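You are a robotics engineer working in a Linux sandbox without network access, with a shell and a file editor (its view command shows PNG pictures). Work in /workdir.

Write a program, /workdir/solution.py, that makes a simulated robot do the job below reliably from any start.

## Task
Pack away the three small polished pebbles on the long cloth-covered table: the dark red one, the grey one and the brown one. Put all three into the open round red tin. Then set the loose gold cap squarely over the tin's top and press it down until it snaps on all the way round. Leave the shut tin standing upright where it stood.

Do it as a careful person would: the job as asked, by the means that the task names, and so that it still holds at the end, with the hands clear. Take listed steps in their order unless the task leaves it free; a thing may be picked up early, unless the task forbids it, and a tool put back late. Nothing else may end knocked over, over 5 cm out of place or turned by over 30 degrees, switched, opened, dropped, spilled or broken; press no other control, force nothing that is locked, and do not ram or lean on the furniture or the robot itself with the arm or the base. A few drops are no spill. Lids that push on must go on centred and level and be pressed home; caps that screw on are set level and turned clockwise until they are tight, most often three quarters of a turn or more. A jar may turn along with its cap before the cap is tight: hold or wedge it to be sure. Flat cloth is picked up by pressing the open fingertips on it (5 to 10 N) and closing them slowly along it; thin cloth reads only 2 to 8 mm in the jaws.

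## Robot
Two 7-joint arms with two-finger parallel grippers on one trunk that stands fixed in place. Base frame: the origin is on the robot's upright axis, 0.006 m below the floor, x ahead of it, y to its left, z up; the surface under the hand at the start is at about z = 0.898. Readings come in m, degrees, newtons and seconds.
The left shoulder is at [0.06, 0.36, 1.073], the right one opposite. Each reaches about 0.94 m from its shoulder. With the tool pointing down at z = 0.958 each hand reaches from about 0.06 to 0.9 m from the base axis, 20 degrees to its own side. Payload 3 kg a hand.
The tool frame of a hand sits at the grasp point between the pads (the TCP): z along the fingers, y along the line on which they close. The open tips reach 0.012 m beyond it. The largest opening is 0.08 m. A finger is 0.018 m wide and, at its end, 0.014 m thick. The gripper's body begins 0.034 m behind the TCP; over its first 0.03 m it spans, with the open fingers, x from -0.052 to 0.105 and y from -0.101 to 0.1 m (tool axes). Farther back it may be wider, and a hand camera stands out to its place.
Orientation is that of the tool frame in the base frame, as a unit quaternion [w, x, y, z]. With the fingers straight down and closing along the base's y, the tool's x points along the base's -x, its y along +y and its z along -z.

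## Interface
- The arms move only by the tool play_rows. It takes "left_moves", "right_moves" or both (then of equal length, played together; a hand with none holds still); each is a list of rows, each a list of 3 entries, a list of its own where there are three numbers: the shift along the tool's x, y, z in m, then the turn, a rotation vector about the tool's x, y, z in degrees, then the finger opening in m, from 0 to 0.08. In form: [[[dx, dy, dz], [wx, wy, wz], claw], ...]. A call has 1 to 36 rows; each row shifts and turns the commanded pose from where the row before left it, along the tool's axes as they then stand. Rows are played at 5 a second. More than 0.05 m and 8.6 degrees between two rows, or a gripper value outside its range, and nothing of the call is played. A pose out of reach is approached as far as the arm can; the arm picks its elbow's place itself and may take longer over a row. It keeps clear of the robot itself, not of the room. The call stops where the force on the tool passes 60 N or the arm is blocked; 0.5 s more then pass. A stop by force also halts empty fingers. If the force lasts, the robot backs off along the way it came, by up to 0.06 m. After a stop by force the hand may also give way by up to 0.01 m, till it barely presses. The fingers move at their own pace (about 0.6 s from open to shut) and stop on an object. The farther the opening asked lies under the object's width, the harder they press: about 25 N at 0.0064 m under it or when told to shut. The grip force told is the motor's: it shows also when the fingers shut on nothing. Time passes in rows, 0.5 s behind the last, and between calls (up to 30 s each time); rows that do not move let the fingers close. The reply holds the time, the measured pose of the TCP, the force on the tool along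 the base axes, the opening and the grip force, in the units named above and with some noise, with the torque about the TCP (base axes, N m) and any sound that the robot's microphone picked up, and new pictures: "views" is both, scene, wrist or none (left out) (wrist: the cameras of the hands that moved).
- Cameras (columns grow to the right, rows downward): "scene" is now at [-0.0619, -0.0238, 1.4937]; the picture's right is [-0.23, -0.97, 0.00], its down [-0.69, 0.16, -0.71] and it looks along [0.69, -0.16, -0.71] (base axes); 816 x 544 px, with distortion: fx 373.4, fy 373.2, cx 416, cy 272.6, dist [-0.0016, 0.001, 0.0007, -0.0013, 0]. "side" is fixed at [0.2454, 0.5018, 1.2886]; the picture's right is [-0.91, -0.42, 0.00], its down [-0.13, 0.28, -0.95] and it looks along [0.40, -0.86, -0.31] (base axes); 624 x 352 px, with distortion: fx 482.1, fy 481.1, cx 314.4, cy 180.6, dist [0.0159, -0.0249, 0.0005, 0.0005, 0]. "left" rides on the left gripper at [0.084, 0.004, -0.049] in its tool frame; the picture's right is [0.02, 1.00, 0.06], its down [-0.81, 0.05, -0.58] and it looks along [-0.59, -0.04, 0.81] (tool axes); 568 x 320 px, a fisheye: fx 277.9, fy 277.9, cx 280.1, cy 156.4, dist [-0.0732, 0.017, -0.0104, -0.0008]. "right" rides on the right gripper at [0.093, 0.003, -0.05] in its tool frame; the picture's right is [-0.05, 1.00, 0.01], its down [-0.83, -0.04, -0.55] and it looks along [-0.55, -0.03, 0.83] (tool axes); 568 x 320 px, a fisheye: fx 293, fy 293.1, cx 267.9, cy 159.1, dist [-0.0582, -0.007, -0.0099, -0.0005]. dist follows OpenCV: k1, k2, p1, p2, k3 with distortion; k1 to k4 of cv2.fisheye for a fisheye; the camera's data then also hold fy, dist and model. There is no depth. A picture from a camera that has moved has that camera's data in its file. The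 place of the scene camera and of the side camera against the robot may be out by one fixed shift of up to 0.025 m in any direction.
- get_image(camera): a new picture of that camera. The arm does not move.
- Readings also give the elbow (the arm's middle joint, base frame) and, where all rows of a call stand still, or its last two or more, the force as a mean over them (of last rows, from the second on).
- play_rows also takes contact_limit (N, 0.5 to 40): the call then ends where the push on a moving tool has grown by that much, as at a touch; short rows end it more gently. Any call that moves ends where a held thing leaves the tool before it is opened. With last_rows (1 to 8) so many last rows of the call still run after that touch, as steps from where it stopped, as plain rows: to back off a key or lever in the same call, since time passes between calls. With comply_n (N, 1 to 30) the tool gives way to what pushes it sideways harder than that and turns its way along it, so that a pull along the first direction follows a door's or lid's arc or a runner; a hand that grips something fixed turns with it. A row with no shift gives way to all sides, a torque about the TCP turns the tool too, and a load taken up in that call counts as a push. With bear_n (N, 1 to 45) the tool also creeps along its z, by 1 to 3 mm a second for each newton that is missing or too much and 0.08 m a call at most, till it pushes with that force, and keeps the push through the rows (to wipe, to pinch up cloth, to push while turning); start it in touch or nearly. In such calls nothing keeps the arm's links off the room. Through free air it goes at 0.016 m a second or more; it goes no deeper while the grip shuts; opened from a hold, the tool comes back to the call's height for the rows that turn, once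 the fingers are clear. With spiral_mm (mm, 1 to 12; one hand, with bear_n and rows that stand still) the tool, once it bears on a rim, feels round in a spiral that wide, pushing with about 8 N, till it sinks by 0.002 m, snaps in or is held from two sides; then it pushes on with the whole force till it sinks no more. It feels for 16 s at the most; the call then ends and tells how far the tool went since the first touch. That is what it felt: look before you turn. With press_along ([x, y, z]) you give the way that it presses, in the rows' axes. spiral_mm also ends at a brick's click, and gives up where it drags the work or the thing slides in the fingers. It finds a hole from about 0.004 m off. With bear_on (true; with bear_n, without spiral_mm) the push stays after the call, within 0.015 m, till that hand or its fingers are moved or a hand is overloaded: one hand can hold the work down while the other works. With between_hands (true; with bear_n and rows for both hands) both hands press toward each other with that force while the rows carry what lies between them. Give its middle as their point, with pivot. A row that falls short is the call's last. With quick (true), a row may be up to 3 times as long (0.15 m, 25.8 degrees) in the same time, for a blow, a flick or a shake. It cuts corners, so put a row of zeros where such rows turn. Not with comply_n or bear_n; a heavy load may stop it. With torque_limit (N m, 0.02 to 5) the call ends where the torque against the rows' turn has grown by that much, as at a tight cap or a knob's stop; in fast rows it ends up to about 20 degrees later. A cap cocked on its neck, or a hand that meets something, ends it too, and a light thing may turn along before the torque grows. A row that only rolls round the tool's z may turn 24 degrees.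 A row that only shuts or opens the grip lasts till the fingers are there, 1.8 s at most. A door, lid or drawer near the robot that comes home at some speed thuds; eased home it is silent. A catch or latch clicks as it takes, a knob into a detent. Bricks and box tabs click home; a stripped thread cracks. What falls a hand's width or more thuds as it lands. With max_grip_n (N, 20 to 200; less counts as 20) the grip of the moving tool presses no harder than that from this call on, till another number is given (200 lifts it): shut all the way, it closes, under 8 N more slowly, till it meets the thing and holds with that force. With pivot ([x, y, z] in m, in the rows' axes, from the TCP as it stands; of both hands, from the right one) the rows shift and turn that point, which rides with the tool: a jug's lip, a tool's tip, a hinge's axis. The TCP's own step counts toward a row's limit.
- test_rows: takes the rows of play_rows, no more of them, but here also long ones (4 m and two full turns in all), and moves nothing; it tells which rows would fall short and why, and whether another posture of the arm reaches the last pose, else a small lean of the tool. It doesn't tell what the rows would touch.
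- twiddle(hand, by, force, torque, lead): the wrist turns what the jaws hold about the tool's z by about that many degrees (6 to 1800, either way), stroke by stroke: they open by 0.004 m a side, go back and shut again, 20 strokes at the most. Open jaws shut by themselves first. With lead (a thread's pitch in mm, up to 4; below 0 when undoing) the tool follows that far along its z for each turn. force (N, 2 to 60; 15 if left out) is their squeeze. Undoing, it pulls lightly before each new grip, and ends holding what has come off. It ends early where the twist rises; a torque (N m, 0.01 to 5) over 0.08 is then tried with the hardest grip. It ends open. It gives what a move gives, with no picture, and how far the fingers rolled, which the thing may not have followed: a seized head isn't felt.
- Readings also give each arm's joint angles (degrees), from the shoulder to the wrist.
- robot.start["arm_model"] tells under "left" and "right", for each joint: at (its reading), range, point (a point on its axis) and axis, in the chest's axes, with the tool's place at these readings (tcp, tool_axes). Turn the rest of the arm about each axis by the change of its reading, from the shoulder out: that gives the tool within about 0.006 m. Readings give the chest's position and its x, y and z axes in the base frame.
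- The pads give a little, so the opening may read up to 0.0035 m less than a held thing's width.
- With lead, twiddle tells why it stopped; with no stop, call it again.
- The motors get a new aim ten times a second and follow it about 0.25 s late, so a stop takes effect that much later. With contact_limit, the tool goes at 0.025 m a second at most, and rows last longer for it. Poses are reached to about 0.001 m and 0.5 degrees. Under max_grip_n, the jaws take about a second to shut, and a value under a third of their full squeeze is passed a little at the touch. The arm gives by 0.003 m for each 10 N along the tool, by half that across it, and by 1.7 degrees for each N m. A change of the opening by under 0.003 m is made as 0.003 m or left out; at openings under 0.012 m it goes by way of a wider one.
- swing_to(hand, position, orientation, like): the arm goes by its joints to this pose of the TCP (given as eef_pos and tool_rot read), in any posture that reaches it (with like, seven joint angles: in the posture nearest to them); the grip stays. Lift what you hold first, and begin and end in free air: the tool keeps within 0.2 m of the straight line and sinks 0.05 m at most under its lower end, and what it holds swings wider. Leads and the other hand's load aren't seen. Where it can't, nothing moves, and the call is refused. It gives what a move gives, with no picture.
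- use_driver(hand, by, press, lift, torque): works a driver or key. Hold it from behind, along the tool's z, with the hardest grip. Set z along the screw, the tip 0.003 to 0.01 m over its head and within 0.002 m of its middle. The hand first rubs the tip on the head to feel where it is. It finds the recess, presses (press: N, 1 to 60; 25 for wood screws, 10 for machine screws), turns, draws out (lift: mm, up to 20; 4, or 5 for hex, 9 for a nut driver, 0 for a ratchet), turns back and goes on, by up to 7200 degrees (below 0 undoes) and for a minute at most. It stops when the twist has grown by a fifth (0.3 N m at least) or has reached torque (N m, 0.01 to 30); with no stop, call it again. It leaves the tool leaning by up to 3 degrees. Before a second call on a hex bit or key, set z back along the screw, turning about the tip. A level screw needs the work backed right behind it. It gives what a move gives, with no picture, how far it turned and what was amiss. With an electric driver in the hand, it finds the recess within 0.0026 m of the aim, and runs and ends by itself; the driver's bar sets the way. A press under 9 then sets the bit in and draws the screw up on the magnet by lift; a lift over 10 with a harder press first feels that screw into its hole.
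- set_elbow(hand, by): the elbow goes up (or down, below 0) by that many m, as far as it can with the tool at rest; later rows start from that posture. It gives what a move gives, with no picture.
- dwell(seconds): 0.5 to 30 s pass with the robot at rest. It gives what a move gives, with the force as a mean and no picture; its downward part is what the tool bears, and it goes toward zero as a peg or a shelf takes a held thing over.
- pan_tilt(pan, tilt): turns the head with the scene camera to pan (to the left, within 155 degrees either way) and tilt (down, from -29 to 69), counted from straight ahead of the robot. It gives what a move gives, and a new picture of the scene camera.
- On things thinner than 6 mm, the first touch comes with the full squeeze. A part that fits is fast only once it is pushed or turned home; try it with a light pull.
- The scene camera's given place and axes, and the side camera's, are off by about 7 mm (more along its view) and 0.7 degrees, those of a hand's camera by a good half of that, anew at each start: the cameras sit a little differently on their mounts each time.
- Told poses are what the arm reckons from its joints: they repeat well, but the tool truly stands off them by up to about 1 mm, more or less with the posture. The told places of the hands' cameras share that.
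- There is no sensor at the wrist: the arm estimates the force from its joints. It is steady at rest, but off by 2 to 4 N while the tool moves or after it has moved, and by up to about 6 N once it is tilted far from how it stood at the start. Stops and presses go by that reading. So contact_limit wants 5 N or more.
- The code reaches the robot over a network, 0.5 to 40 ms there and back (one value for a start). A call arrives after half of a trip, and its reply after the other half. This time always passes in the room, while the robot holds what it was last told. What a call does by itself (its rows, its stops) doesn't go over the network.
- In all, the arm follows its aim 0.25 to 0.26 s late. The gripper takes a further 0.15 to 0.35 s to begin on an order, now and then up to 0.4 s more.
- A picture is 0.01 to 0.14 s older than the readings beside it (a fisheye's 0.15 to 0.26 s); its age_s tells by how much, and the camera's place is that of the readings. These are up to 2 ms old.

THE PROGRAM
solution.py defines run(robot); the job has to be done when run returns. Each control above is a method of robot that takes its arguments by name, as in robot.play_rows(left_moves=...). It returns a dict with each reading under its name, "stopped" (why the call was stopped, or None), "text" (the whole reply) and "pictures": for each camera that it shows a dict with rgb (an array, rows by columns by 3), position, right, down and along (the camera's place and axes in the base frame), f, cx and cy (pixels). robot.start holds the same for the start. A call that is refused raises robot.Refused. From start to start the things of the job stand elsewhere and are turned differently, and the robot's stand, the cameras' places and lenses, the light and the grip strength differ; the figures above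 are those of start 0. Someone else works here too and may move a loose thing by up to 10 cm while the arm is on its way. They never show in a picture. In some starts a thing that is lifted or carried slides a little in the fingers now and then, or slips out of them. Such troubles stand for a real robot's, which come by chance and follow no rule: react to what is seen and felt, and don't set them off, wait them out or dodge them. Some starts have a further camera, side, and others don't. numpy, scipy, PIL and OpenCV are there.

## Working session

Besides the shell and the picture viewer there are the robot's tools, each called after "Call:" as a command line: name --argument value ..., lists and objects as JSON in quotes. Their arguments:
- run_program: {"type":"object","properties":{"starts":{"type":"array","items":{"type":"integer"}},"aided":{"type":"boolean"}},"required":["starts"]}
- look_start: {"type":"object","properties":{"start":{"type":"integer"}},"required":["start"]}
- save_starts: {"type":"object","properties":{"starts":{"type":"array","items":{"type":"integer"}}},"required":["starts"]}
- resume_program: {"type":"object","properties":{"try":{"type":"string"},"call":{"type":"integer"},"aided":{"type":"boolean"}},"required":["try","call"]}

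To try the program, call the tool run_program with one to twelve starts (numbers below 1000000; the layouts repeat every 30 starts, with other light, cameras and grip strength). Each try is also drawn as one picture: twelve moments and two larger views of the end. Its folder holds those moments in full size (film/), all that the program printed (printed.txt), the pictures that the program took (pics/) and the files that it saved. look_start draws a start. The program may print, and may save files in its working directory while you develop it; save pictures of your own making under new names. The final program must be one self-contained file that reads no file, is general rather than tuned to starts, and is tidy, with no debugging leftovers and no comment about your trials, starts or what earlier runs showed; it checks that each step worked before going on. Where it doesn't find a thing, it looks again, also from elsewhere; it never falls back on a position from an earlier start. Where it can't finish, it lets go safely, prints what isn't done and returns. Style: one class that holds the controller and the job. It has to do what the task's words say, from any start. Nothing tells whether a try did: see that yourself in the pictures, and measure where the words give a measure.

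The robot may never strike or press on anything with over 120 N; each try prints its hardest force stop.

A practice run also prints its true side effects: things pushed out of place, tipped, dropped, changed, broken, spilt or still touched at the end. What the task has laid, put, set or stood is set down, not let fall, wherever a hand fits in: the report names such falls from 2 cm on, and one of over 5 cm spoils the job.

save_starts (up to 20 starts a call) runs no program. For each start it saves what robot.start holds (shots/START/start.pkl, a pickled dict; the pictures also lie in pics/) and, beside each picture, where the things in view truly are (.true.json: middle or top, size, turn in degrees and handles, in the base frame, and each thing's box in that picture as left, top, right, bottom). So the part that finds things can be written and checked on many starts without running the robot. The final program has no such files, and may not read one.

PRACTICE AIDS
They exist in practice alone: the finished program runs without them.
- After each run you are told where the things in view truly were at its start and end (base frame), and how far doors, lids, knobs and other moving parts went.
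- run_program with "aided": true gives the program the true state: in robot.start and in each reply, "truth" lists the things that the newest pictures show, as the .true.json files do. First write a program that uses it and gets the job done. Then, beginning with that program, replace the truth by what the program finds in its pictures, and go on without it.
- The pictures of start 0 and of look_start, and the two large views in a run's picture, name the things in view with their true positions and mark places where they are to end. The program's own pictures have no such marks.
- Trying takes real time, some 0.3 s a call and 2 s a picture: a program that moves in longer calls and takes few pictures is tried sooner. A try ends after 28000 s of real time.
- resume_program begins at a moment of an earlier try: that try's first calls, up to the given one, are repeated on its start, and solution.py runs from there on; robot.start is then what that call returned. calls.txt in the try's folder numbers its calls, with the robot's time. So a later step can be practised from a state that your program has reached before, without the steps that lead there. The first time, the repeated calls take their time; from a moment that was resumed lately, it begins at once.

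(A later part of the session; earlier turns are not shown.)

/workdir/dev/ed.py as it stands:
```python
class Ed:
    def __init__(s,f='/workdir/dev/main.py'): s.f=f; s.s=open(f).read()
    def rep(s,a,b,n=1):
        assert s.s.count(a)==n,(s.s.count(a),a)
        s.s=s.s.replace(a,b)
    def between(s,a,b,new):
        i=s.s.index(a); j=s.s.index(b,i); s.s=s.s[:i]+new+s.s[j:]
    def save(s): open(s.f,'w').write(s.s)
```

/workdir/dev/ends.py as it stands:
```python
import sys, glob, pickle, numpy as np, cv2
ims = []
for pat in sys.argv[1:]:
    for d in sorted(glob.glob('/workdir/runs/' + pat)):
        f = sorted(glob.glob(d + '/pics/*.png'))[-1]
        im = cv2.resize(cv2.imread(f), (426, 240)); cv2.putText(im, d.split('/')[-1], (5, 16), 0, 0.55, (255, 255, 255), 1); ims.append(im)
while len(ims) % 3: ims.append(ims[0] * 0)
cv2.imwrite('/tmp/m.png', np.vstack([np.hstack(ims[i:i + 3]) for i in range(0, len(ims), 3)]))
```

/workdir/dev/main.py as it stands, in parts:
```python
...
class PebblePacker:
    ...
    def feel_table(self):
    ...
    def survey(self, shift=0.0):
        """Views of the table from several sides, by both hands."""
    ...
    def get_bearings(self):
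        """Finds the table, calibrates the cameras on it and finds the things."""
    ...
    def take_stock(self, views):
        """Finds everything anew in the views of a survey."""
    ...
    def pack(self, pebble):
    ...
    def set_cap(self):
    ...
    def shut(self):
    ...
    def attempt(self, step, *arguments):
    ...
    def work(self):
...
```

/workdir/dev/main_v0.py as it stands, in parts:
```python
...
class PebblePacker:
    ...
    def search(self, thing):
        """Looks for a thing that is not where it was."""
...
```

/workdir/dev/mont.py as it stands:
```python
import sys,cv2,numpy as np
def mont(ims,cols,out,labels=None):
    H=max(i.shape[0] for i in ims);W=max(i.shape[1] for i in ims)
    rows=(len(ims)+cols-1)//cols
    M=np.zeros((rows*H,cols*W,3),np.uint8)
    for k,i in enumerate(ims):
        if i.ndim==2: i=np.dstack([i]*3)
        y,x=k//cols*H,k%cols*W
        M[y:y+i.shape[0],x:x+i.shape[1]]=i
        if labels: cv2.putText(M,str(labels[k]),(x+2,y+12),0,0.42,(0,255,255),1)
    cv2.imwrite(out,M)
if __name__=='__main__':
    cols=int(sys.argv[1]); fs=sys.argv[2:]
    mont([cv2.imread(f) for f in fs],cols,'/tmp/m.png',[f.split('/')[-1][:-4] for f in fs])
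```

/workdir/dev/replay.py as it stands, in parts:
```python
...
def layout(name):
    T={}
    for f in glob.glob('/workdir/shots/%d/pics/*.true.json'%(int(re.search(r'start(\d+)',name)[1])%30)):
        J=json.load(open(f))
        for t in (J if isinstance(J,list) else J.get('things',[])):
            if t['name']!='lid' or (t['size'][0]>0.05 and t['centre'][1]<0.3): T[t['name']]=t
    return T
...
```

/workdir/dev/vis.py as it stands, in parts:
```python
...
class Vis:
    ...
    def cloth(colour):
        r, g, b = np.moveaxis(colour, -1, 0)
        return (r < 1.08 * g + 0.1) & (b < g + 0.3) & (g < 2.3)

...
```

View /tmp/m.png

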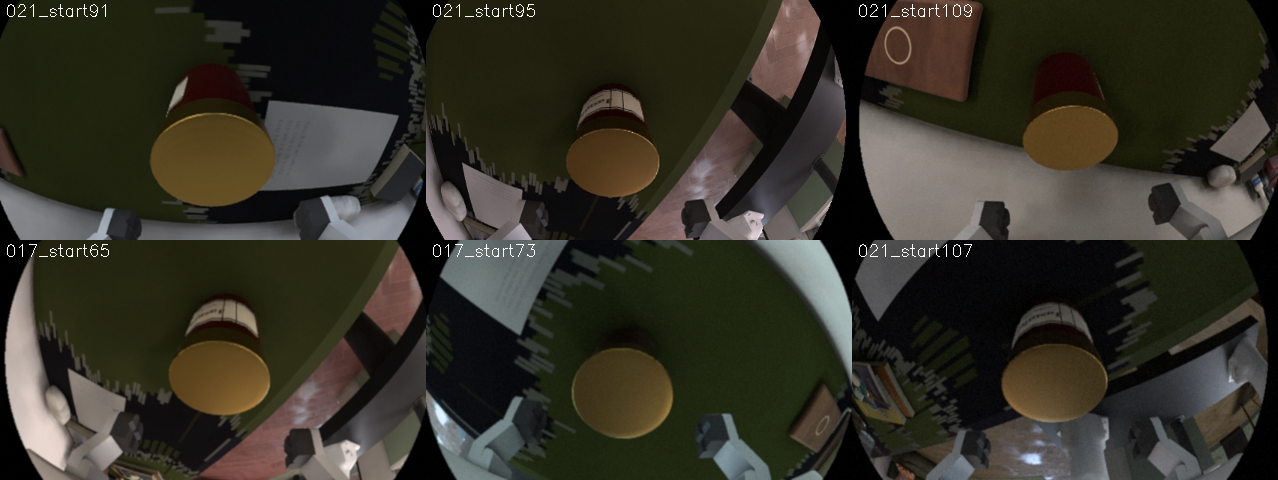

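```bash
cd /workdir && grep -n "def layout" -A14 dev/replay.py; cat > /tmp/t2.py <<'EOF'
import sys, re, glob, numpy as np
sys.path.insert(0, '/workdir/dev')
from replay import layout
num = r'-?\d+\.?\d*(?:e-?\d+)?'
for f in sorted(glob.glob('/workdir/runs/0[12][014571]_*/trace.txt')):
    if '/010' in f or '/020' in f: continue
    s = int(f.split('start')[1].split('/')[0]); T = layout(s)
    P = np.array([(t['centre'] if isinstance(t, dict) else t)[:2] for t in T.values()])
    for l in open(f):
        if '= refind' in l and '-> True' in l:
            part = l.split('-> True')[1]; p = np.array(re.findall(num, part.split(']')[0]), float)[:2]
            d = np.linalg.norm(P - p, axis=1).min()
            if d > 0.022: print(f.split('/')[-2], l[:12], part[:45], round(d, 3))
EOF
./py /tmp/t2.py | head -40
```

```text
29:def layout(name):
30-    T={}
31-    for f in glob.glob('/workdir/shots/%d/pics/*.true.json'%(int(re.search(r'start(\d+)',name)[1])%30)):
32-        J=json.load(open(f))
33-        for t in (J if isinstance(J,list) else J.get('things',[])):
34-            if t['name']!='lid' or (t['size'][0]>0.05 and t['centre'][1]<0.3): T[t['name']]=t
35-    return T
36-def load(f):
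37-    P,V,T=pickle.load(open(f,'rb'))
38-    for v in V: v.image=v.image.astype(np.float32); v.clear=v.clear.astype(np.float32)
39-    if not hasattr(P,'vain_searches'): P.vain_searches=0
40-    if not hasattr(P,'missed'): P.missed=[]
41-    return P,V,T
42-def which(p,T):
43-    for n in T:Traceback (most recent call last):
  File "/tmp/t2.py", line 7, in <module>
    s = int(f.split('start')[1].split('/')[0]); T = layout(s)
                                                    ~~~~~~^^^
  File "/workdir/dev/replay.py", line 31, in layout
    for f in glob.glob('/workdir/shots/%d/pics/*.true.json'%(int(re.search(r'start(\d+)',name)[1])%30)):
                                                                 ~~~~~~~~~^^^^^^^^^^^^^^^^^^^^
    return _compile(pattern, flags).search(string)
           ~~~~~~~~~~~~~~~~~~~~~~~~~~~~~~~^^^^^^^^
TypeError: expected string or bytes-like object, got 'int'
```

```bash
cd /workdir && sed -i 's/T = layout(s)/T = layout(f)/' /tmp/t2.py && ./py /tmp/t2.py | awk '{k=$1" "$4; if(!(k in seen)){seen[k]=1; print}}' | head -40
```

```text
011_start31  224  388.1   <cap [0.6302 0.4001 1.0247] r37.15 h17.9 up[ 0.238
011_start31  595  973.6   <tin [ 0.6273 -0.0516  1.0789] r27.05 h76.0  0.083
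011_start41   39   76.7   <reddish [ 0.6071 -0.1079  0.9944] r16.01 h1 0.024
011_start41  265  476.0   <cap [ 0.696  -0.1337  0.9916] r34.01 h16.4  0.094
011_start42  174  311.6   <cap [0.6886 0.0632 1.119 ] r37.09 h17.7 up[ 0.022
011_start42  234  406.4   <tin [0.6175 0.0448 1.0944] r27.09 h74.1 up[ 0.055
011_start43  137  243.5   <cap [ 0.7205 -0.238   1.0268] r33.77 h16.1  0.152
011_start45  138  242.6   <cap [ 0.7011 -0.2722  0.9903] r34.40 h17.2  0.079
011_start46  135  237.0   <cap [ 0.7387 -0.1213  0.9207] r33.16 h16.2  0.087
014_start77  357  665.2   <cap [0.6415 0.1184 0.9923] r34.90 h16.6 up[ 0.162
015_start71   43   91.5   <reddish [ 0.6072 -0.1084  0.9941] r14.35 h1 0.023
015_start71  140  256.5   <cap [ 0.6961 -0.1323  0.9915] r34.05 h16.4  0.094
017_start66  151  289.9   <cap [ 0.7419 -0.1293  1.    ] r34.56 h16.6  0.157
017_start73  150  286.8   <cap [ 0.7195 -0.2377  1.0273] r33.79 h15.9  0.152
017_start75  147  268.9   <cap [ 0.7013 -0.2737  0.989 ] r34.83 h16.6  0.081
017_start76  154  285.3   <cap [ 0.7389 -0.122   0.9224] r33.01 h15.8  0.087
021_start101   43   87.5   <reddish [ 0.6068 -0.1092  0.9938] r14.27 h1 0.022
021_start101  147  269.8   <cap [ 0.6957 -0.1329  0.9907] r34.08 h16.7  0.094
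021_start107  191  344.2   <cap [ 0.7137 -0.0472  0.9951] r34.90 h17.3  0.046
021_start96  148  273.9   <cap [ 0.7421 -0.1287  1.0007] r34.36 h16.6  0.158
```

```bash
cd /workdir && cat > /tmp/e4.py <<'EOF'
import sys; sys.path.insert(0,'/workdir/dev')
from ed import Ed
e=Ed()
e.rep("Colours are scaled so that white is neutral and the green of the cloth's green is 1.",
      "Colours are scaled so that white is neutral and the green cloth has a green channel of 1.")
e.rep("except (RuntimeError, self.robot.Refused) as setback:",
      "except (RuntimeError, ValueError, IndexError, cv2.error, self.robot.Refused) as setback:")
e.rep('''    def pack(self, pebble):
''','''    def pack(self, pebble):
        """Lets a pebble go just over the middle of the tin's mouth, as the hand does not fit into the tin."""
''')
e.rep('''    def set_cap(self):
''','''    def set_cap(self):
        """Fetches the cap and lets it go only once it is seen to lie level on the tin."""
''')
e.rep('''    def shut(self):
''','''    def shut(self):
        """Sets the cap on, presses it home and looks at it once more."""
''')
e.rep('''    def feel_table(self):
''','''    def feel_table(self):
        """Checks the table's height by a touch on bare cloth."""
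''')
e.rep('''    def attempt(self, step, *arguments):
''','''    def attempt(self, step, *arguments):
        """What a step returns, or False if it did not work."""
''')
e.save()
EOF
python3 /tmp/e4.py && cp dev/main.py solution.py && python3 -m py_compile solution.py && awk 'length>120{print FILENAME": "FNR}' solution.py; grep -n "truth\|open(\|pickle\|print(\|#" solution.py; python3 - <<'EOF'
import ast, re
s = open('/workdir/solution.py').read(); t = ast.parse(s)
cls = [n for n in t.body if isinstance(n, ast.ClassDef)]
print('classes', [c.name for c in cls])
names = [n.name for n in cls[0].body if isinstance(n, ast.FunctionDef)] + [n.targets[0].id for n in cls[0].body if isinstance(n, ast.Assign)]
print('unused', [n for n in names if not re.search(r'\.' + n + r'\b', s) and n != '__init__'])
for f in cls[0].body:
    if isinstance(f, ast.FunctionDef):
        st = {n.id for n in ast.walk(f) if isinstance(n, ast.Name) and isinstance(n.ctx, ast.Store)} | {a.arg for a in f.args.args}
        ld = {n.id for n in ast.walk(f) if isinstance(n, ast.Name) and isinstance(n.ctx, ast.Load)}
        if st - ld - {'_'}: print(f.name, st - ld - {'_'})
EOF
md5sum solution.py; wc -l solution.py
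```

```text
57:    # ---- Moving the arms
185:    # ---- Choosing poses and ways
343:    # ---- Cameras
430:    # ---- The table, and how the cameras sit
536:    # ---- Finding the tin and the cap
652:    # ---- Finding the pebbles
765:    # ---- Looking about
862:    # ---- Taking and putting
933:    # ---- The pebbles
961:    # ---- The cap
1064:    # ---- The job
1104:            print("Setback:", setback)
1118:            print("The three pebbles are in the tin and its cap has snapped on.")
1120:            print(f"Not done: the tin is not seen to be shut; pebbles left out: {sum(self.wanted.values())}.")
classes ['PebblePacker']
unused []
c57ff2f3c697b0ba67324caecd6eadf8  solution.py
1124 solution.py
```

Call:
run_program --starts '[20,21,22,23,24,25,26,27,28,29]'

```text
start 20: the program ran to its end; ended at 368 s after 201 calls; force stops 0; side effects: none; picture: runs/022_start20/film.png
truly, at the start (base frame, m): garnet pebble middle [0.555, 0.11, 1.005], turned 78.0 degrees; tea tin middle [0.621, -0.258, 1.035], turned -28.0 degrees; quartz pebble middle [0.701, 0.091, 1.004], turned -114.0 degrees; jasper pebble middle [0.595, -0.028, 1.004], turned -105.0 degrees; sewing machine start button middle [0.698, -0.638, 1.174], slid to -0.0 (shut 0.0, open 0.003); sewing machine presser foot lever middle [0.724, -0.601, 1.125], slid to 0.0 (shut 0.0, open 0.015); sewing machine needle bar middle [0.734, -0.64, 1.126], slid to 0.0 (shut 0.0, open 0.021); lid middle [0.698, -0.168, 1.002], turned -5.0 degrees; charging pad middle [0.815, -0.336, 1.002], turned -1.0 degrees; charging pad plug middle [0.926, -0.496, 1.132], turned -91.0 degrees; stiff felt patch middle [0.495, -0.615, 0.997], turned -17.0 degrees; charging pad cord middle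 [0.885, -0.474, 1.023]
truly, at the end (base frame, m): garnet pebble middle [0.639, -0.256, 1.022], turned 87.0 degrees; tea tin middle [0.624, -0.258, 1.035], turned -27.0 degrees; quartz pebble middle [0.621, -0.271, 1.014], turned -30.0 degrees; jasper pebble middle [0.625, -0.246, 1.01], turned 172.0 degrees; lid middle [0.624, -0.258, 1.071], turned -5.0 degrees; stiff felt patch middle [0.495, -0.615, 0.997], turned -17.0 degrees; key ring middle [0.663, 0.537, 1.034], turned 13.0 degrees
truly, parts that move: sewing machine start button slides from 0 (shut) to 3 (open) mm: -0 at the start, -0 to -0 on the way, -0 at the end; sewing machine presser foot lever slides from 0 (shut) to 15 (open) mm: 0 at the start, 0 to 0 on the way, 0 at the end; sewing machine needle bar slides from 0 (shut) to 21 (open) mm: 0 at the start, 0 to 0 on the way, 0 at the end; floor heating thermostat minus button slides from 0 (shut) to 3 (open) mm: -0 at the start, -0 to -0 on the way, -0 at the end; floor heating thermostat power button slides from 0 (shut) to 3 (open) mm: -0 at the start, -0 to -0 on the way, -0 at the end
The three pebbles are in the tin and its cap has snapped on.

start 21: the program ran to its end; ended at 355 s after 209 calls; force stops 0; side effects: none; picture: runs/022_start21/film.png
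truly, at the start (base frame, m): garnet pebble middle [0.62, -0.183, 1.006], turned 117.0 degrees; tea tin middle [0.669, -0.043, 1.037], turned -49.0 degrees; quartz pebble middle [0.561, -0.018, 1.005], turned -117.0 degrees; jasper pebble middle [0.742, 0.175, 1.006], turned 49.0 degrees; lid middle [0.777, -0.182, 1.004], turned -2.0 degrees
truly, at the end (base frame, m): garnet pebble middle [0.677, -0.032, 1.007], turned 133.0 degrees; tea tin middle [0.67, -0.043, 1.037], turned -48.0 degrees; quartz pebble middle [0.663, -0.051, 1.01], turned -11.0 degrees; jasper pebble middle [0.661, -0.033, 1.025], turned 60.0 degrees; stiff felt patch middle [0.541, -0.618, 0.998], turned 14.0 degrees
truly, parts that move: sewing machine presser foot lever slides from 0 (shut) to 15 (open) mm: 0 at the start, 0 to 0 on the way, 0 at the end; sewing machine start button slides from 0 (shut) to 3 (open) mm: -0 at the start, -0 to -0 on the way, -0 at the end; sewing machine needle bar slides from 0 (shut) to 21 (open) mm: 0 at the start, 0 to 0 on the way, 0 at the end
The three pebbles are in the tin and its cap has snapped on.

start 22: the program ran to its end; ended at 348 s after 202 calls; force stops 0; side effects: none; picture: runs/022_start22/film.png
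truly, at the start (base frame, m): garnet pebble middle [0.654, -0.252, 0.966], turned 168.0 degrees; tea tin middle [0.579, -0.017, 0.997], turned -42.0 degrees; quartz pebble middle [0.568, -0.094, 0.966], turned -116.0 degrees; jasper pebble middle [0.614, 0.312, 0.966], turned -46.0 degrees
truly, at the end (base frame, m): garnet pebble middle [0.573, -0.003, 0.968], turned 174.0 degrees; tea tin middle [0.578, -0.017, 0.997], turned -42.0 degrees; quartz pebble middle [0.586, -0.027, 0.97], turned -172.0 degrees; jasper pebble middle [0.565, -0.021, 0.975], turned -62.0 degrees; stiff felt patch middle [0.472, -0.569, 0.959], turned 9.0 degrees; lid middle [0.578, -0.017, 1.033], turned 0.0 degrees
truly, parts that move: floor heating thermostat minus button slides from 0 (shut) to 3 (open) mm: -0 at the start, -0 to -0 on the way, -0 at the end; floor heating thermostat power button slides from 0 (shut) to 3 (open) mm: -0 at the start, -0 to -0 on the way, -0 at the end; sewing machine presser foot lever slides from 0 (shut) to 15 (open) mm: 0 at the start, 0 to 0 on the way, 0 at the end; sewing machine start button slides from 0 (shut) to 3 (open) mm: -0 at the start, -0 to -0 on the way, -0 at the end; sewing machine needle bar slides from 0 (shut) to 21 (open) mm: 0 at the start, 0 to 0 on the way, 0 at the end
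The three pebbles are in the tin and its cap has snapped on.

start 23: the program ran to its end; ended at 389 s after 208 calls; force stops 0; side effects: none; picture: runs/022_start23/film.png
truly, at the start (base frame, m): garnet pebble middle [0.556, -0.27, 0.921], turned 168.0 degrees; tea tin middle [0.725, 0.044, 0.955], turned -121.0 degrees; quartz pebble middle [0.691, 0.25, 0.92], turned 82.0 degrees; jasper pebble middle [0.552, 0.039, 0.921], turned -96.0 degrees; wall switch craft lamp rocker middle [0.951, 0.355, 1.262], turned to 5.0 degrees (shut -5.0, open 5.0); wall switch living lamp rocker middle [0.952, 0.386, 1.262], turned to 5.0 degrees (shut -5.0, open 5.0); copper round bell middle [0.921, 0.472, 1.311], turned to -0.0 degrees (shut -14.0, open 14.0); key ring middle [0.689, 0.491, 0.946], turned -21.0 degrees; floor heating thermostat plus button middle [0.951, 0.434, 1.232], slid to -0.0 (shut 0.0, open 0.003); book middle [0.718, 0.483, 0.939], turned -56.0 degrees; floor heating thermostat minus button middle [0.952, 0.459, 1.232], slid to -0.0 (shut 0.0, open 0.003); letter middle [0.808, 0.25, 0.912], its own corners [[0.739, 0.153, 0.912], [0.86, 0.143, 0.912], [0.877, 0.346, 0.912], [0.757, 0.357, 0.912]], 100% lying open; floor heating thermostat power button middle [0.954, 0.484, 1.232], slid to -0.0 (shut 0.0, open 0.003); book middle [0.704, 0.503, 0.917], turned -53.0 degrees; book middle [0.706, 0.526, 0.929], turned -49.0 degrees; air conditioning thermostat plus button middle [0.956, 0.528, 1.221], slid to -0.0 (shut 0.0, open 0.003)
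truly, at the end (base frame, m): garnet pebble middle [0.728, 0.06, 0.925], turned -13.0 degrees; tea tin middle [0.725, 0.044, 0.955], turned -121.0 degrees; quartz pebble middle [0.742, 0.045, 0.928], turned 92.0 degrees; jasper pebble middle [0.71, 0.043, 0.925], turned 90.0 degrees; stiff felt patch middle [0.437, -0.588, 0.913], turned 2.0 degrees; sewing machine start button middle [0.695, -0.584, 1.077], slid to -0.0 (shut 0.0, open 0.003); sewing machine presser foot lever middle [0.721, -0.551, 1.032], slid to 0.0 (shut 0.0, open 0.014); key ring middle [0.689, 0.491, 0.946], turned -21.0 degrees
truly, parts that move: wall switch craft lamp rocker turns from -5 (shut) to 5 (open) degrees: 5 at the start, 5 to 5 on the way, 5 at the end; wall switch living lamp rocker turns from -5 (shut) to 5 (open) degrees: 5 at the start, 5 to 5 on the way, 5 at the end; copper round bell turns from -14 (shut) to 14 (open) degrees: -0 at the start, -0 to -0 on the way, -0 at the end; floor heating thermostat plus button slides from 0 (shut) to 3 (open) mm: -0 at the start, -0 to -0 on the way, -0 at the end; floor heating thermostat minus button slides from 0 (shut) to 3 (open) mm: -0 at the start, -0 to -0 on the way, -0 at the end; floor heating thermostat power button slides from 0 (shut) to 3 (open) mm: -0 at the start, -0 to -0 on the way, -0 at the end; air conditioning thermostat plus button slides from 0 (shut) to 3 (open) mm: -0 at the start, -0 to -0 on the way, -0 at the end; sewing machine start button slides from 0 (shut) to 3 (open) mm: -0 at the start, -0 to -0 on the way, -0 at the end
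The three pebbles are in the tin and its cap has snapped on.

start 24: the program ran to its end; ended at 351 s after 200 calls; force stops 0; side effects: none; picture: runs/022_start24/film.png
truly, at the start (base frame, m): garnet pebble middle [0.561, -0.339, 1.027], turned 6.0 degrees; tea tin middle [0.57, -0.172, 1.062], turned -44.0 degrees; quartz pebble middle [0.77, 0.002, 1.026], turned -112.0 degrees; jasper pebble middle [0.515, 0.011, 1.027], turned 171.0 degrees; sewing machine start button middle [0.763, -0.629, 1.201], slid to -0.0 (shut 0.0, open 0.003); stiff felt patch middle [0.539, -0.608, 1.02], turned 34.0 degrees
truly, at the end (base frame, m): garnet pebble middle [0.555, -0.173, 1.031], turned -44.0 degrees; tea tin middle [0.57, -0.171, 1.062], turned -45.0 degrees; quartz pebble middle [0.568, -0.158, 1.033], turned -85.0 degrees; jasper pebble middle [0.585, -0.173, 1.031], turned -82.0 degrees; lid middle [0.57, -0.171, 1.102], turned 3.0 degrees; stiff felt patch middle [0.539, -0.608, 1.02], turned 34.0 degrees
truly, parts that move: sewing machine start button slides from 0 (shut) to 3 (open) mm: -0 at the start, -0 to -0 on the way, -0 at the end; wall switch craft lamp rocker turns from -5 (shut) to 5 (open) degrees: 5 at the start, 5 to 5 on the way, 5 at the end; wall switch living lamp rocker turns from -5 (shut) to 5 (open) degrees: 5 at the start, 5 to 5 on the way, 5 at the end; floor heating thermostat plus button slides from 0 (shut) to 3 (open) mm: -0 at the start, -0 to -0 on the way, -0 at the end; floor heating thermostat minus button slides from 0 (shut) to 3 (open) mm: -0 at the start, -0 to -0 on the way, -0 at the end; copper round bell turns from -14 (shut) to 14 (open) degrees: -0 at the start, -0 to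 -0 on the way, -0 at the end; floor heating thermostat power button slides from 0 (shut) to 3 (open) mm: -0 at the start, -0 to -0 on the way, -0 at the end; sewing machine presser foot lever slides from 0 (shut) to 16 (open) mm: 0 at the start, 0 to 0 on the way, 0 at the end
The three pebbles are in the tin and its cap has snapped on.

start 25: the program ran to its end; ended at 372 s after 206 calls; force stops 0; side effects: none; picture: runs/022_start25/film.png
truly, at the start (base frame, m): garnet pebble middle [0.693, -0.319, 0.921], turned -141.0 degrees; tea tin middle [0.685, 0.07, 0.952], turned 94.0 degrees; quartz pebble middle [0.847, 0.065, 0.919], turned 98.0 degrees; jasper pebble middle [0.707, -0.004, 0.92], turned 52.0 degrees; lid middle [0.741, -0.188, 0.919], turned -3.0 degrees; charging pad middle [0.831, -0.356, 0.918], turned -4.0 degrees; sewing machine start button middle [0.71, -0.625, 1.074], slid to -0.0 (shut 0.0, open 0.003); sewing machine presser foot lever middle [0.736, -0.593, 1.03], slid to 0.0 (shut 0.0, open 0.014)
truly, at the end (base frame, m): garnet pebble middle [0.673, 0.074, 0.933], turned -119.0 degrees; tea tin middle [0.688, 0.068, 0.952], turned 93.0 degrees; quartz pebble middle [0.688, 0.058, 0.927], turned 106.0 degrees; jasper pebble middle [0.694, 0.082, 0.926], turned 159.0 degrees; stiff felt patch middle [0.473, -0.593, 0.913], turned 41.0 degrees
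truly, parts that move: sewing machine start button slides from 0 (shut) to 3 (open) mm: -0 at the start, -0 to -0 on the way, -0 at the end; sewing machine presser foot lever slides from 0 (shut) to 14 (open) mm: 0 at the start, 0 to 0 on the way, 0 at the end; wall switch craft lamp rocker turns from -5 (shut) to 5 (open) degrees: 5 at the start, 5 to 5 on the way, 5 at the end; wall switch living lamp rocker turns from -5 (shut) to 5 (open) degrees: 5 at the start, 5 to 5 on the way, 5 at the end; copper round bell turns from -14 (shut) to 14 (open) degrees: -0 at the start, -0 to -0 on the way, -0 at the end; sewing machine needle bar slides from 0 (shut) to 19 (open) mm: 0 at the start, 0 to 0 on the way, 0 at the end
The three pebbles are in the tin and its cap has snapped on.

start 26: the program ran to its end; ended at 362 s after 205 calls; force stops 0; side effects: none; picture: runs/022_start26/film.png
truly, at the start (base frame, m): garnet pebble middle [0.481, -0.09, 1.007], turned 10.0 degrees; tea tin middle [0.708, -0.068, 1.04], turned -177.0 degrees; quartz pebble middle [0.538, 0.204, 1.006], turned 174.0 degrees; jasper pebble middle [0.513, 0.076, 1.006], turned 153.0 degrees
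truly, at the end (base frame, m): garnet pebble middle [0.721, -0.072, 1.011], turned 100.0 degrees; tea tin middle [0.707, -0.067, 1.04], turned -175.0 degrees; quartz pebble middle [0.71, -0.05, 1.02], turned -7.0 degrees; jasper pebble middle [0.694, -0.072, 1.012], turned 126.0 degrees; book middle [0.688, 0.45, 1.017], turned 22.0 degrees; key ring middle [0.725, 0.422, 1.037], turned 50.0 degrees
truly, parts that move: large round bell turns from -14 (shut) to 14 (open) degrees: 0 at the start, 0 to 0 on the way, 0 at the end; sewing machine presser foot lever slides from 0 (shut) to 15 (open) mm: 0 at the start, 0 to 0 on the way, 0 at the end
The three pebbles are in the tin and its cap has snapped on.

start 27: the program ran to its end; ended at 574 s after 314 calls; force stops 0; side effects: none; picture: runs/022_start27/film.png
truly, at the start (base frame, m): garnet pebble middle [0.837, 0.01, 0.873], turned -4.0 degrees; tea tin middle [0.662, 0.02, 0.904], turned 75.0 degrees; quartz pebble middle [0.765, 0.172, 0.872], turned 90.0 degrees; jasper pebble middle [0.578, 0.034, 0.872], turned -23.0 degrees; lid middle [0.733, -0.095, 0.871], turned -4.0 degrees; charging pad middle [0.846, -0.24, 0.87], turned 2.0 degrees; wall switch craft lamp rocker middle [0.92, 0.401, 1.197], turned to 5.0 degrees (shut -5.0, open 5.0); wall switch living lamp rocker middle [0.918, 0.431, 1.197], turned to 5.0 degrees (shut -5.0, open 5.0); sewing machine presser foot lever middle [0.779, -0.476, 0.978], slid to 0.0 (shut 0.0, open 0.013); sewing machine start button middle [0.758, -0.509, 1.021], slid to -0.0 (shut 0.0, open 0.003); copper round bell middle [0.882, 0.509, 1.243], turned to -0.0 degrees (shut -14.0, open 14.0); floor heating thermostat plus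 button middle [0.913, 0.475, 1.168], slid to -0.0 (shut 0.0, open 0.003); floor heating thermostat minus button middle [0.912, 0.499, 1.168], slid to -0.0 (shut 0.0, open 0.003); sewing machine needle bar middle [0.79, -0.51, 0.979], slid to 0.0 (shut 0.0, open 0.018); key ring middle [0.694, 0.495, 0.898], turned -29.0 degrees; charging pad plug middle [0.951, -0.374, 0.984], turned -88.0 degrees
truly, at the end (base frame, m): garnet pebble middle [0.663, 0.008, 0.874], turned 8.0 degrees; tea tin middle [0.663, 0.021, 0.904], turned 76.0 degrees; quartz pebble middle [0.652, 0.027, 0.88], turned 13.0 degrees; jasper pebble middle [0.673, 0.03, 0.877], turned -19.0 degrees; stiff felt patch middle [0.571, -0.477, 0.865], turned 11.0 degrees; stiff felt patch middle [0.529, -0.6, 0.865], turned 55.0 degrees; sewing machine start button middle [0.758, -0.509, 1.021], slid to -0.0 (shut 0.0, open 0.003); key ring middle [0.694, 0.495, 0.898], turned -29.0 degrees
truly, parts that move: wall switch craft lamp rocker turns from -5 (shut) to 5 (open) degrees: 5 at the start, 5 to 5 on the way, 5 at the end; wall switch living lamp rocker turns from -5 (shut) to 5 (open) degrees: 5 at the start, 5 to 5 on the way, 5 at the end; sewing machine presser foot lever slides from 0 (shut) to 13 (open) mm: 0 at the start, 0 to 0 on the way, 0 at the end; sewing machine start button slides from 0 (shut) to 3 (open) mm: -0 at the start, -0 to -0 on the way, -0 at the end; copper round bell turns from -14 (shut) to 14 (open) degrees: -0 at the start, -0 to -0 on the way, -0 at the end; floor heating thermostat plus button slides from 0 (shut) to 3 (open) mm: -0 at the start, -0 to -0 on the way, -0 at the end; floor heating thermostat minus button slides from 0 (shut) to 3 (open) mm: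 -0 at the start, -0 to -0 on the way, -0 at the end; sewing machine needle bar slides from 0 (shut) to 18 (open) mm: 0 at the start, 0 to 0 on the way, 0 at the end
Setback: no hand gets at the grey pebble
Setback: not all of the pebbles were found
Setback: not all of the pebbles were found
Setback: not all of the pebbles were found
The three pebbles are in the tin and its cap has snapped on.

start 28: the program ran to its end; ended at 350 s after 200 calls; force stops 0; side effects: none; picture: runs/022_start28/film.png
truly, at the start (base frame, m): garnet pebble middle [0.809, 0.06, 0.9], turned -14.0 degrees; tea tin middle [0.534, 0.016, 0.929], turned -140.0 degrees; quartz pebble middle [0.712, 0.051, 0.899], turned 169.0 degrees; jasper pebble middle [0.61, 0.271, 0.9], turned 94.0 degrees; wall switch craft lamp rocker middle [0.882, 0.372, 1.233], turned to 5.0 degrees (shut -5.0, open 5.0); wall switch living lamp rocker middle [0.881, 0.402, 1.233], turned to 5.0 degrees (shut -5.0, open 5.0); copper round bell middle [0.843, 0.482, 1.28], turned to -0.0 degrees (shut -14.0, open 14.0); lid middle [0.701, -0.128, 0.899], turned 8.0 degrees; floor heating thermostat plus button middle [0.876, 0.448, 1.203], slid to -0.0 (shut 0.0, open 0.003); floor heating thermostat minus button middle [0.874, 0.472, 1.203], slid to -0.0 (shut 0.0, open 0.003); key ring middle [0.662, 0.441, 0.925], turned 29.0 degrees; sewing machine start button middle [0.723, -0.563, 1.052], slid to -0.0 (shut 0.0, open 0.003); letter middle [0.754, 0.256, 0.892], its own corners [[0.696, 0.156, 0.892], [0.815, 0.157, 0.892], [0.812, 0.356, 0.892], [0.694, 0.355, 0.892]], 100% lying open; sewing machine presser foot lever middle [0.745, -0.529, 1.009], slid to 0.0 (shut 0.0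, open 0.014); floor heating thermostat power button middle [0.873, 0.497, 1.203], slid to -0.0 (shut 0.0, open 0.003); book middle [0.686, 0.457, 0.919], turned -6.0 degrees
truly, at the end (base frame, m): garnet pebble middle [0.525, 0.003, 0.907], turned -42.0 degrees; tea tin middle [0.535, 0.016, 0.929], turned -138.0 degrees; quartz pebble middle [0.545, 0.01, 0.903], turned -155.0 degrees; jasper pebble middle [0.528, 0.026, 0.903], turned -21.0 degrees; stiff felt patch middle [0.481, -0.59, 0.893], turned 18.0 degrees; key ring middle [0.662, 0.441, 0.925], turned 29.0 degrees; book middle [0.646, 0.473, 0.909], turned 1.0 degrees; lid middle [0.535, 0.016, 0.963], turned 8.0 degrees; book middle [0.661, 0.459, 0.897], turned -3.0 degrees; book middle [0.686, 0.457, 0.919], turned -6.0 degrees; sewing machine presser foot lever middle [0.745, -0.529, 1.009], slid to 0.0 (shut 0.0, open 0.014)
truly, parts that move: wall switch craft lamp rocker turns from -5 (shut) to 5 (open) degrees: 5 at the start, 5 to 5 on the way, 5 at the end; wall switch living lamp rocker turns from -5 (shut) to 5 (open) degrees: 5 at the start, 5 to 5 on the way, 5 at the end; copper round bell turns from -14 (shut) to 14 (open) degrees: -0 at the start, -0 to -0 on the way, -0 at the end; floor heating thermostat plus button slides from 0 (shut) to 3 (open) mm: -0 at the start, -0 to -0 on the way, -0 at the end; floor heating thermostat minus button slides from 0 (shut) to 3 (open) mm: -0 at the start, -0 to -0 on the way, -0 at the end; sewing machine start button slides from 0 (shut) to 3 (open) mm: -0 at the start, -0 to -0 on the way, -0 at the end; sewing machine presser foot lever slides from 0 (shut) to 14 (open) mm: 0 at the start, 0 to 0 on the way, 0 at the end; floor heating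 thermostat power button slides from 0 (shut) to 3 (open) mm: -0 at the start, -0 to -0 on the way, -0 at the end
The three pebbles are in the tin and its cap has snapped on.

start 29: the program ran to its end; ended at 355 s after 204 calls; force stops 0; side effects: none; picture: runs/022_start29/film.png
truly, at the start (base frame, m): garnet pebble middle [0.578, -0.088, 0.894], turned 15.0 degrees; tea tin middle [0.695, 0.076, 0.921], turned 15.0 degrees; quartz pebble middle [0.606, 0.281, 0.893], turned -5.0 degrees; jasper pebble middle [0.478, 0.086, 0.893], turned -102.0 degrees; wall switch craft lamp rocker middle [0.826, 0.415, 1.223], turned to 5.0 degrees (shut -5.0, open 5.0); wall switch living lamp rocker middle [0.823, 0.445, 1.223], turned to 5.0 degrees (shut -5.0, open 5.0); copper round bell middle [0.782, 0.521, 1.269], turned to -0.0 degrees (shut -14.0, open 14.0); floor heating thermostat power button middle [0.811, 0.538, 1.193], slid to -0.0 (shut 0.0, open 0.003); air conditioning thermostat plus button middle [0.806, 0.58, 1.183], slid to -0.0 (shut 0.0, open 0.003); air conditioning thermostat minus button middle [0.804, 0.604, 1.183], slid to -0.0 (shut 0.0, open 0.003); large round bell middle [0.77, 0.641, 1.277], turned to 0.0 degrees (shut -14.0, open 14.0); air conditioning thermostat power button middle [0.801, 0.628, 1.183], slid to -0.0 (shut 0.0, open 0.003); letter middle [0.706, 0.294, 0.886], its own corners [[0.655, 0.193, 0.885], [0.771, 0.2, 0.885], [0.758, 0.396, 0.885], [0.642, 0.388, 0.885]], 100% lying open; sewing machine start button middle [0.719, -0.514, 1.044], slid to -0.0 (shut 0.0, open 0.003); sewing machine presser foot lever middle [0.739, -0.479, 1.001], slid to 0.0 (shut 0.0, open 0.014); lid middle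 [0.674, -0.094, 0.892], turned 0.0 degrees
truly, at the end (base frame, m): garnet pebble middle [0.694, 0.06, 0.897], turned -2.0 degrees; tea tin middle [0.695, 0.076, 0.921], turned 14.0 degrees; quartz pebble middle [0.703, 0.071, 0.909], turned 17.0 degrees; jasper pebble middle [0.693, 0.085, 0.897], turned -108.0 degrees; key ring middle [0.549, 0.505, 0.92], turned -14.0 degrees; stiff felt patch middle [0.531, -0.497, 0.887], turned 44.0 degrees; book middle [0.576, 0.502, 0.913], turned -49.0 degrees; book middle [0.561, 0.521, 0.891], turned -46.0 degrees; book middle [0.559, 0.542, 0.903], turned -42.0 degrees; sewing machine presser foot lever middle [0.739, -0.479, 1.001], slid to 0.0 (shut 0.0, open 0.014); stiff felt patch middle [0.469, -0.651, 0.887], turned -18.0 degrees; letter middle [0.706, 0.294, 0.886], its own corners [[0.655, 0.193, 0.885], [0.771, 0.2, 0.885], [0.758, 0.396, 0.885], [0.642, 0.388, 0.885]], 100% lying open; copper round bell middle [0.782, 0.521, 1.269], turned to -0.0 degrees (shut -14.0, open 14.0)
truly, parts that move: wall switch craft lamp rocker turns from -5 (shut) to 5 (open) degrees: 5 at the start, 5 to 5 on the way, 5 at the end; wall switch living lamp rocker turns from -5 (shut) to 5 (open) degrees: 5 at the start, 5 to 5 on the way, 5 at the end; copper round bell turns from -14 (shut) to 14 (open) degrees: -0 at the start, -0 to -0 on the way, -0 at the end; floor heating thermostat power button slides from 0 (shut) to 3 (open) mm: -0 at the start, -0 to -0 on the way, -0 at the end; air conditioning thermostat plus button slides from 0 (shut) to 3 (open) mm: -0 at the start, -0 to -0 on the way, -0 at the end; air conditioning thermostat minus button slides from 0 (shut) to 3 (open) mm: -0 at the start, -0 to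 -0 on the way, -0 at the end; large round bell turns from -14 (shut) to 14 (open) degrees: 0 at the start, 0 to 0 on the way, 0 at the end; air conditioning thermostat power button slides from 0 (shut) to 3 (open) mm: -0 at the start, -0 to -0 on the way, -0 at the end
The three pebbles are in the tin and its cap has snapped on.
```

```bash
cd /workdir && cp solution.py /tmp/solution_022.py && cp solution.py dev/solution_022_final_10of10.py && ./py dev/ends.py '022*'; cat dev/mkset.py; cat dev/showp.py; cat dev/bench_a.py; cat dev/bench_b.py; sed -n 1,28p dev/replay.py; ls /tmp/sv | wc -l; ls runs/022_start27 runs/022_start27/pics | head -12
```

```text
from replay import *
import os
os.makedirs('/tmp/sv',exist_ok=True)
for d in sys.argv[1:]:
    name=d.split('/')[-1]; r=Run(name); T=layout(name)
    for i,(k,n) in enumerate(r.states('take_stock')[:5]):
        if i==0: continue
        P=r.state(k); idx=[j for j in range(n) if r.log[j][0]=='get_image']
        V=r.views(P,n,10 if int(name[:3])<12 else 12); P.robot=None
        for v in V: v.image=v.image.astype(np.uint8); v.clear=v.clear.astype(np.uint8)
        P.now={a:b for a,b in P.now.items() if a!='pictures'}
        pickle.dump((P,V,T),open('/tmp/sv/%s_%d.pkl'%(name,i),'wb'))
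    print(name,[n[:4] for n in T if 'pebble' in n or n in('lid','tea tin')],end='; ')
from replay import *
def show(cases):
    ims=[];lab=[]
    for n,x,y in cases:
        P,V,T=load(glob.glob('/tmp/sv/*start%s.pkl'%n)[-1])
        if n.endswith('_1'): P.take_stock(V)
        c=np.array([x,y,P.table+0.0095])
        pts=P.grid(P.around(c,0.06),0.0015,c[2])
        (red,pale,blue,bare),seen=P.fuse(V,pts)
        ims.append(cv2.resize(np.dstack([bare*80,pale*100,red*120]).clip(0,255).astype(np.uint8)[::-1,::-1],(160,160))); lab.append('fused %s'%n)
        L,W=P.shades(V,pts); w=W[:,40,40]
        for k in np.argsort(-w)[:6]:
            col,s=P.sample(V[k],pts)
            ims.append(cv2.resize((col*s[...,None]*60).clip(0,255).astype(np.uint8)[::-1,::-1,::-1],(160,160))); lab.append('%d w%.2f'%(k,w[k]/w.sum()))
        print(n,'wall',P.wall,'weight',np.sqrt(w.sum()),(w>0).sum(),[(p.kind,p.top,round(p.radius*2e3),round(p.score,2),round(p.alone,2),[round(float(P.standing_out(p,V,h)),2) for h in (0,0.0114)]) for p in P.find_pebbles(V,P.around(c,0.08)) if P.apart(p.top,c)<0.02])
    mont(ims,7,'/tmp/m.png',lab)
if __name__=='__main__':
    a=sys.argv[1:]; show([(a[i],float(a[i+1]),float(a[i+2])) for i in range(0,len(a),3)])
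from replay import *
from multiprocessing import Pool
cv2.setNumThreads(1)
def one(f):
    A=[]
    P,V,T=load(f)
    if f.endswith('1.pkl') or '42' in f: P.take_stock(V)
    else: P.map_table(V)
    P.ranked=P.rank_pebbles(V)
    got=[which(p,T)+p.kind[0] for p in P.ranked]
    if f.endswith('1.pkl') and not {'garnr','jaspr','quarg'}<=set(got): print('MISS',f,got)
    for p in P.ranked:
        w=which(p,T) if f.endswith('1.pkl') or '41' in f or '77' in f else 'F'
        A.append((f[8:-4],w,p))
    return A
A=sum(Pool(2).map(one,sorted(glob.glob('/tmp/sv/%s*_[12].pkl'%''.join(sys.argv[1:])))),[])
pickle.dump(A,open('/tmp/cands.pkl','wb'))
from replay import *
A=pickle.load(open('/tmp/cands.pkl','rb'))
for _,_,p in A: p.f=[getattr(p,k,0) for k in ('tint','alone','score')]
for kind in ('grey','reddish'):
    print(kind,'weak true')
    for n,w,p in sorted([a for a in A if a[1]!='F' and a[2].kind==kind],key=lambda a:a[2].score)[:5]: print(' ',n[9:],w,p.top[:2],np.array(p.f))
    print(kind,'strong false')
    for n,w,p in sorted([a for a in A if a[1]=='F' and a[2].kind==kind],key=lambda a:-a[2].score)[:7]: print(' ',n[9:],p.top[:2],np.array(p.f))
import sys,glob,time,pickle,copy; sys.path.insert(0,'/workdir/dev')
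from main import *
from mont import mont
np.set_printoptions(precision=2,suppress=True,linewidth=200)
class Fake:
    def get_image(s,camera): return s.r
class Run:
    def __init__(s,name):
        s.name=name; D=pickle.load(open(glob.glob('/workdir/runs/%s/log.pkl'%name)[0],'rb')); s.D=D; s.log=D['log']
        s.T0={t['name']:t for t in D['start'].get('truth') or []}
    def state(s,k):
        R=Fake(); R.start=s.D['start']; P=PebblePacker(R); vars(P).update(copy.deepcopy(s.D['states'][k][2])); return P
    def states(s,name): return [(k,st[1]) for k,st in enumerate(s.D['states']) if st[0]==name]
    def views(s,P,n,count):
        idx=[k for k in range(n) if s.log[k][0]=='get_image'][-count:]; V=[]
        keep=P.hand,P.now
        for k in idx:
            j=k
            while 'left_eef_pos' not in s.log[j][2]: j-=1
            P.now=s.log[j][2]; P.hand=s.log[k][1]['camera']; P.robot.r=s.log[k][2]; v=P.look(); v.T=s.log[k][3]; v.n=k+1; V.append(v)
        P.hand,P.now=keep
        return V
def top(T,n): return np.array([*T[n]['centre'][:2],T[n]['foot_top_z'][1]])
def crop(P,v,p,half=50,scale=3):
    c=P.project(v,np.array([p]),1.5)[0]
    im=cv2.getRectSubPix(v.image.astype(np.uint8),(2*half,2*half),(float(np.clip(c[0],0,567)),float(np.clip(c[1],0,319))))
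    return cv2.resize(im[...,::-1],None,fx=scale,fy=scale,interpolation=cv2.INTER_CUBIC)
import json,re
58
runs/022_start27:
calls.txt
film
film.png
pics
printed.txt
solution.py

runs/022_start27/pics:
000_left.json
000_left.png
000_right.json
```

View /tmp/m.png

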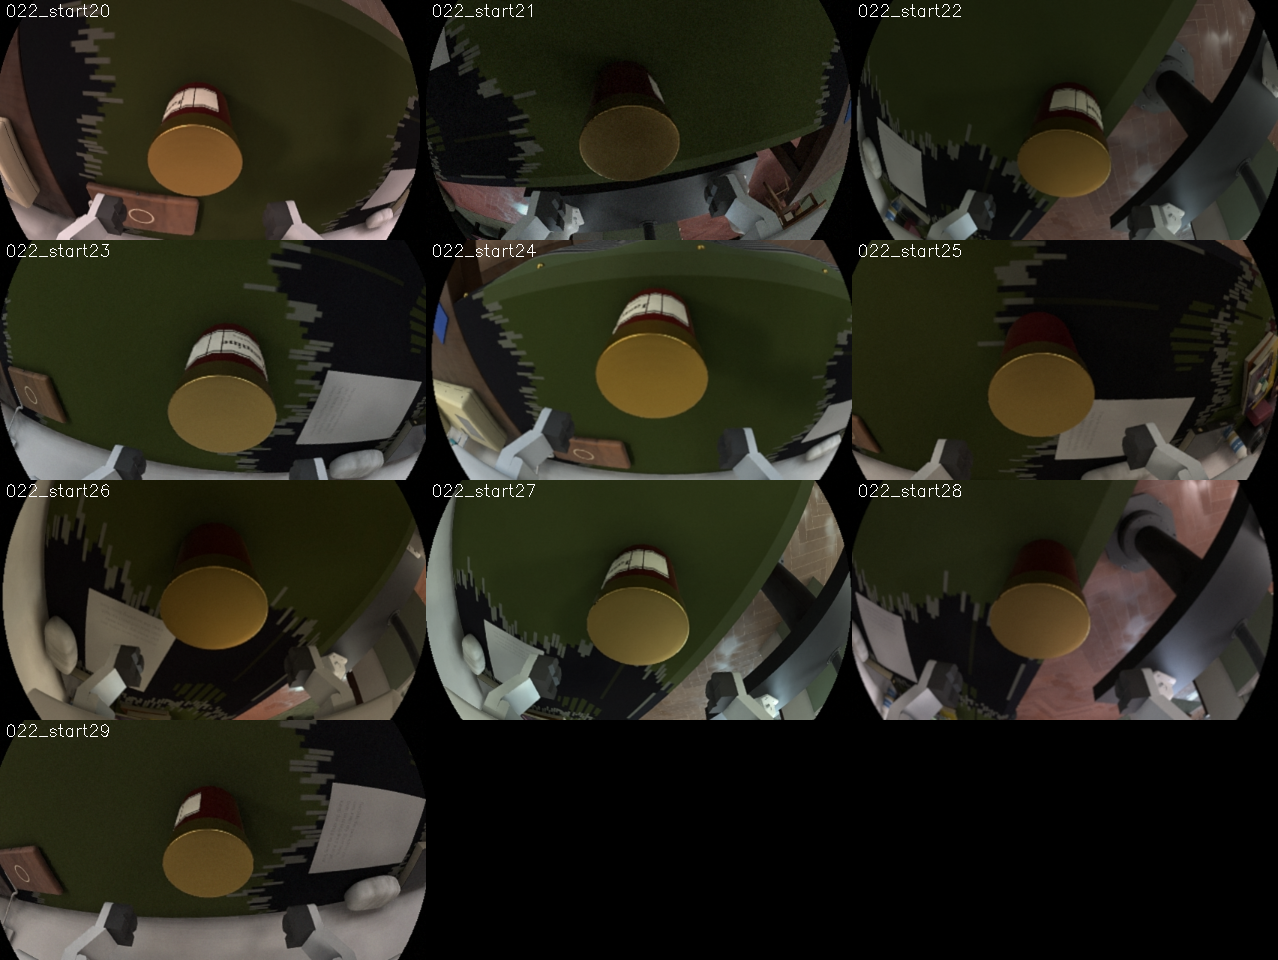

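```bash
cd /workdir && cat > dev/surveyonly.py <<'EOF'


_Base = PebblePacker
class PebblePacker(_Base):
    def work(self):
        self.get_bearings()
        self.take_stock(self.survey(0.03))
EOF
cat dev/main.py dev/surveyonly.py dev/rec.py > solution.py && python3 -m py_compile solution.py
```

```text
(no output)
```

Call:
save_starts --starts '[20,21,22,23,24,25,26,27,28,29]'

```text
shots/20: start.pkl, pics/000_scene.true.json, pics/000_right.true.json, pics/000_left.true.json, pics/000_side.true.json
shots/21: start.pkl, pics/000_scene.true.json, pics/000_right.true.json, pics/000_left.true.json, pics/000_side.true.json
shots/22: start.pkl, pics/000_scene.true.json, pics/000_right.true.json, pics/000_left.true.json, pics/000_side.true.json
shots/23: start.pkl, pics/000_scene.true.json, pics/000_right.true.json, pics/000_left.true.json, pics/000_side.true.json
shots/24: start.pkl, pics/000_scene.true.json, pics/000_right.true.json, pics/000_left.true.json, pics/000_side.true.json
shots/25: start.pkl, pics/000_scene.true.json, pics/000_right.true.json, pics/000_left.true.json, pics/000_side.true.json
shots/26: start.pkl, pics/000_scene.true.json, pics/000_right.true.json, pics/000_left.true.json, pics/000_side.true.json
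shots/27: start.pkl, pics/000_scene.true.json, pics/000_right.true.json, pics/000_left.true.json, pics/000_side.true.json
shots/28: start.pkl, pics/000_scene.true.json, pics/000_right.true.json, pics/000_left.true.json, pics/000_side.true.json
shots/29: start.pkl, pics/000_scene.true.json, pics/000_right.true.json, pics/000_left.true.json, pics/000_side.true.json
```

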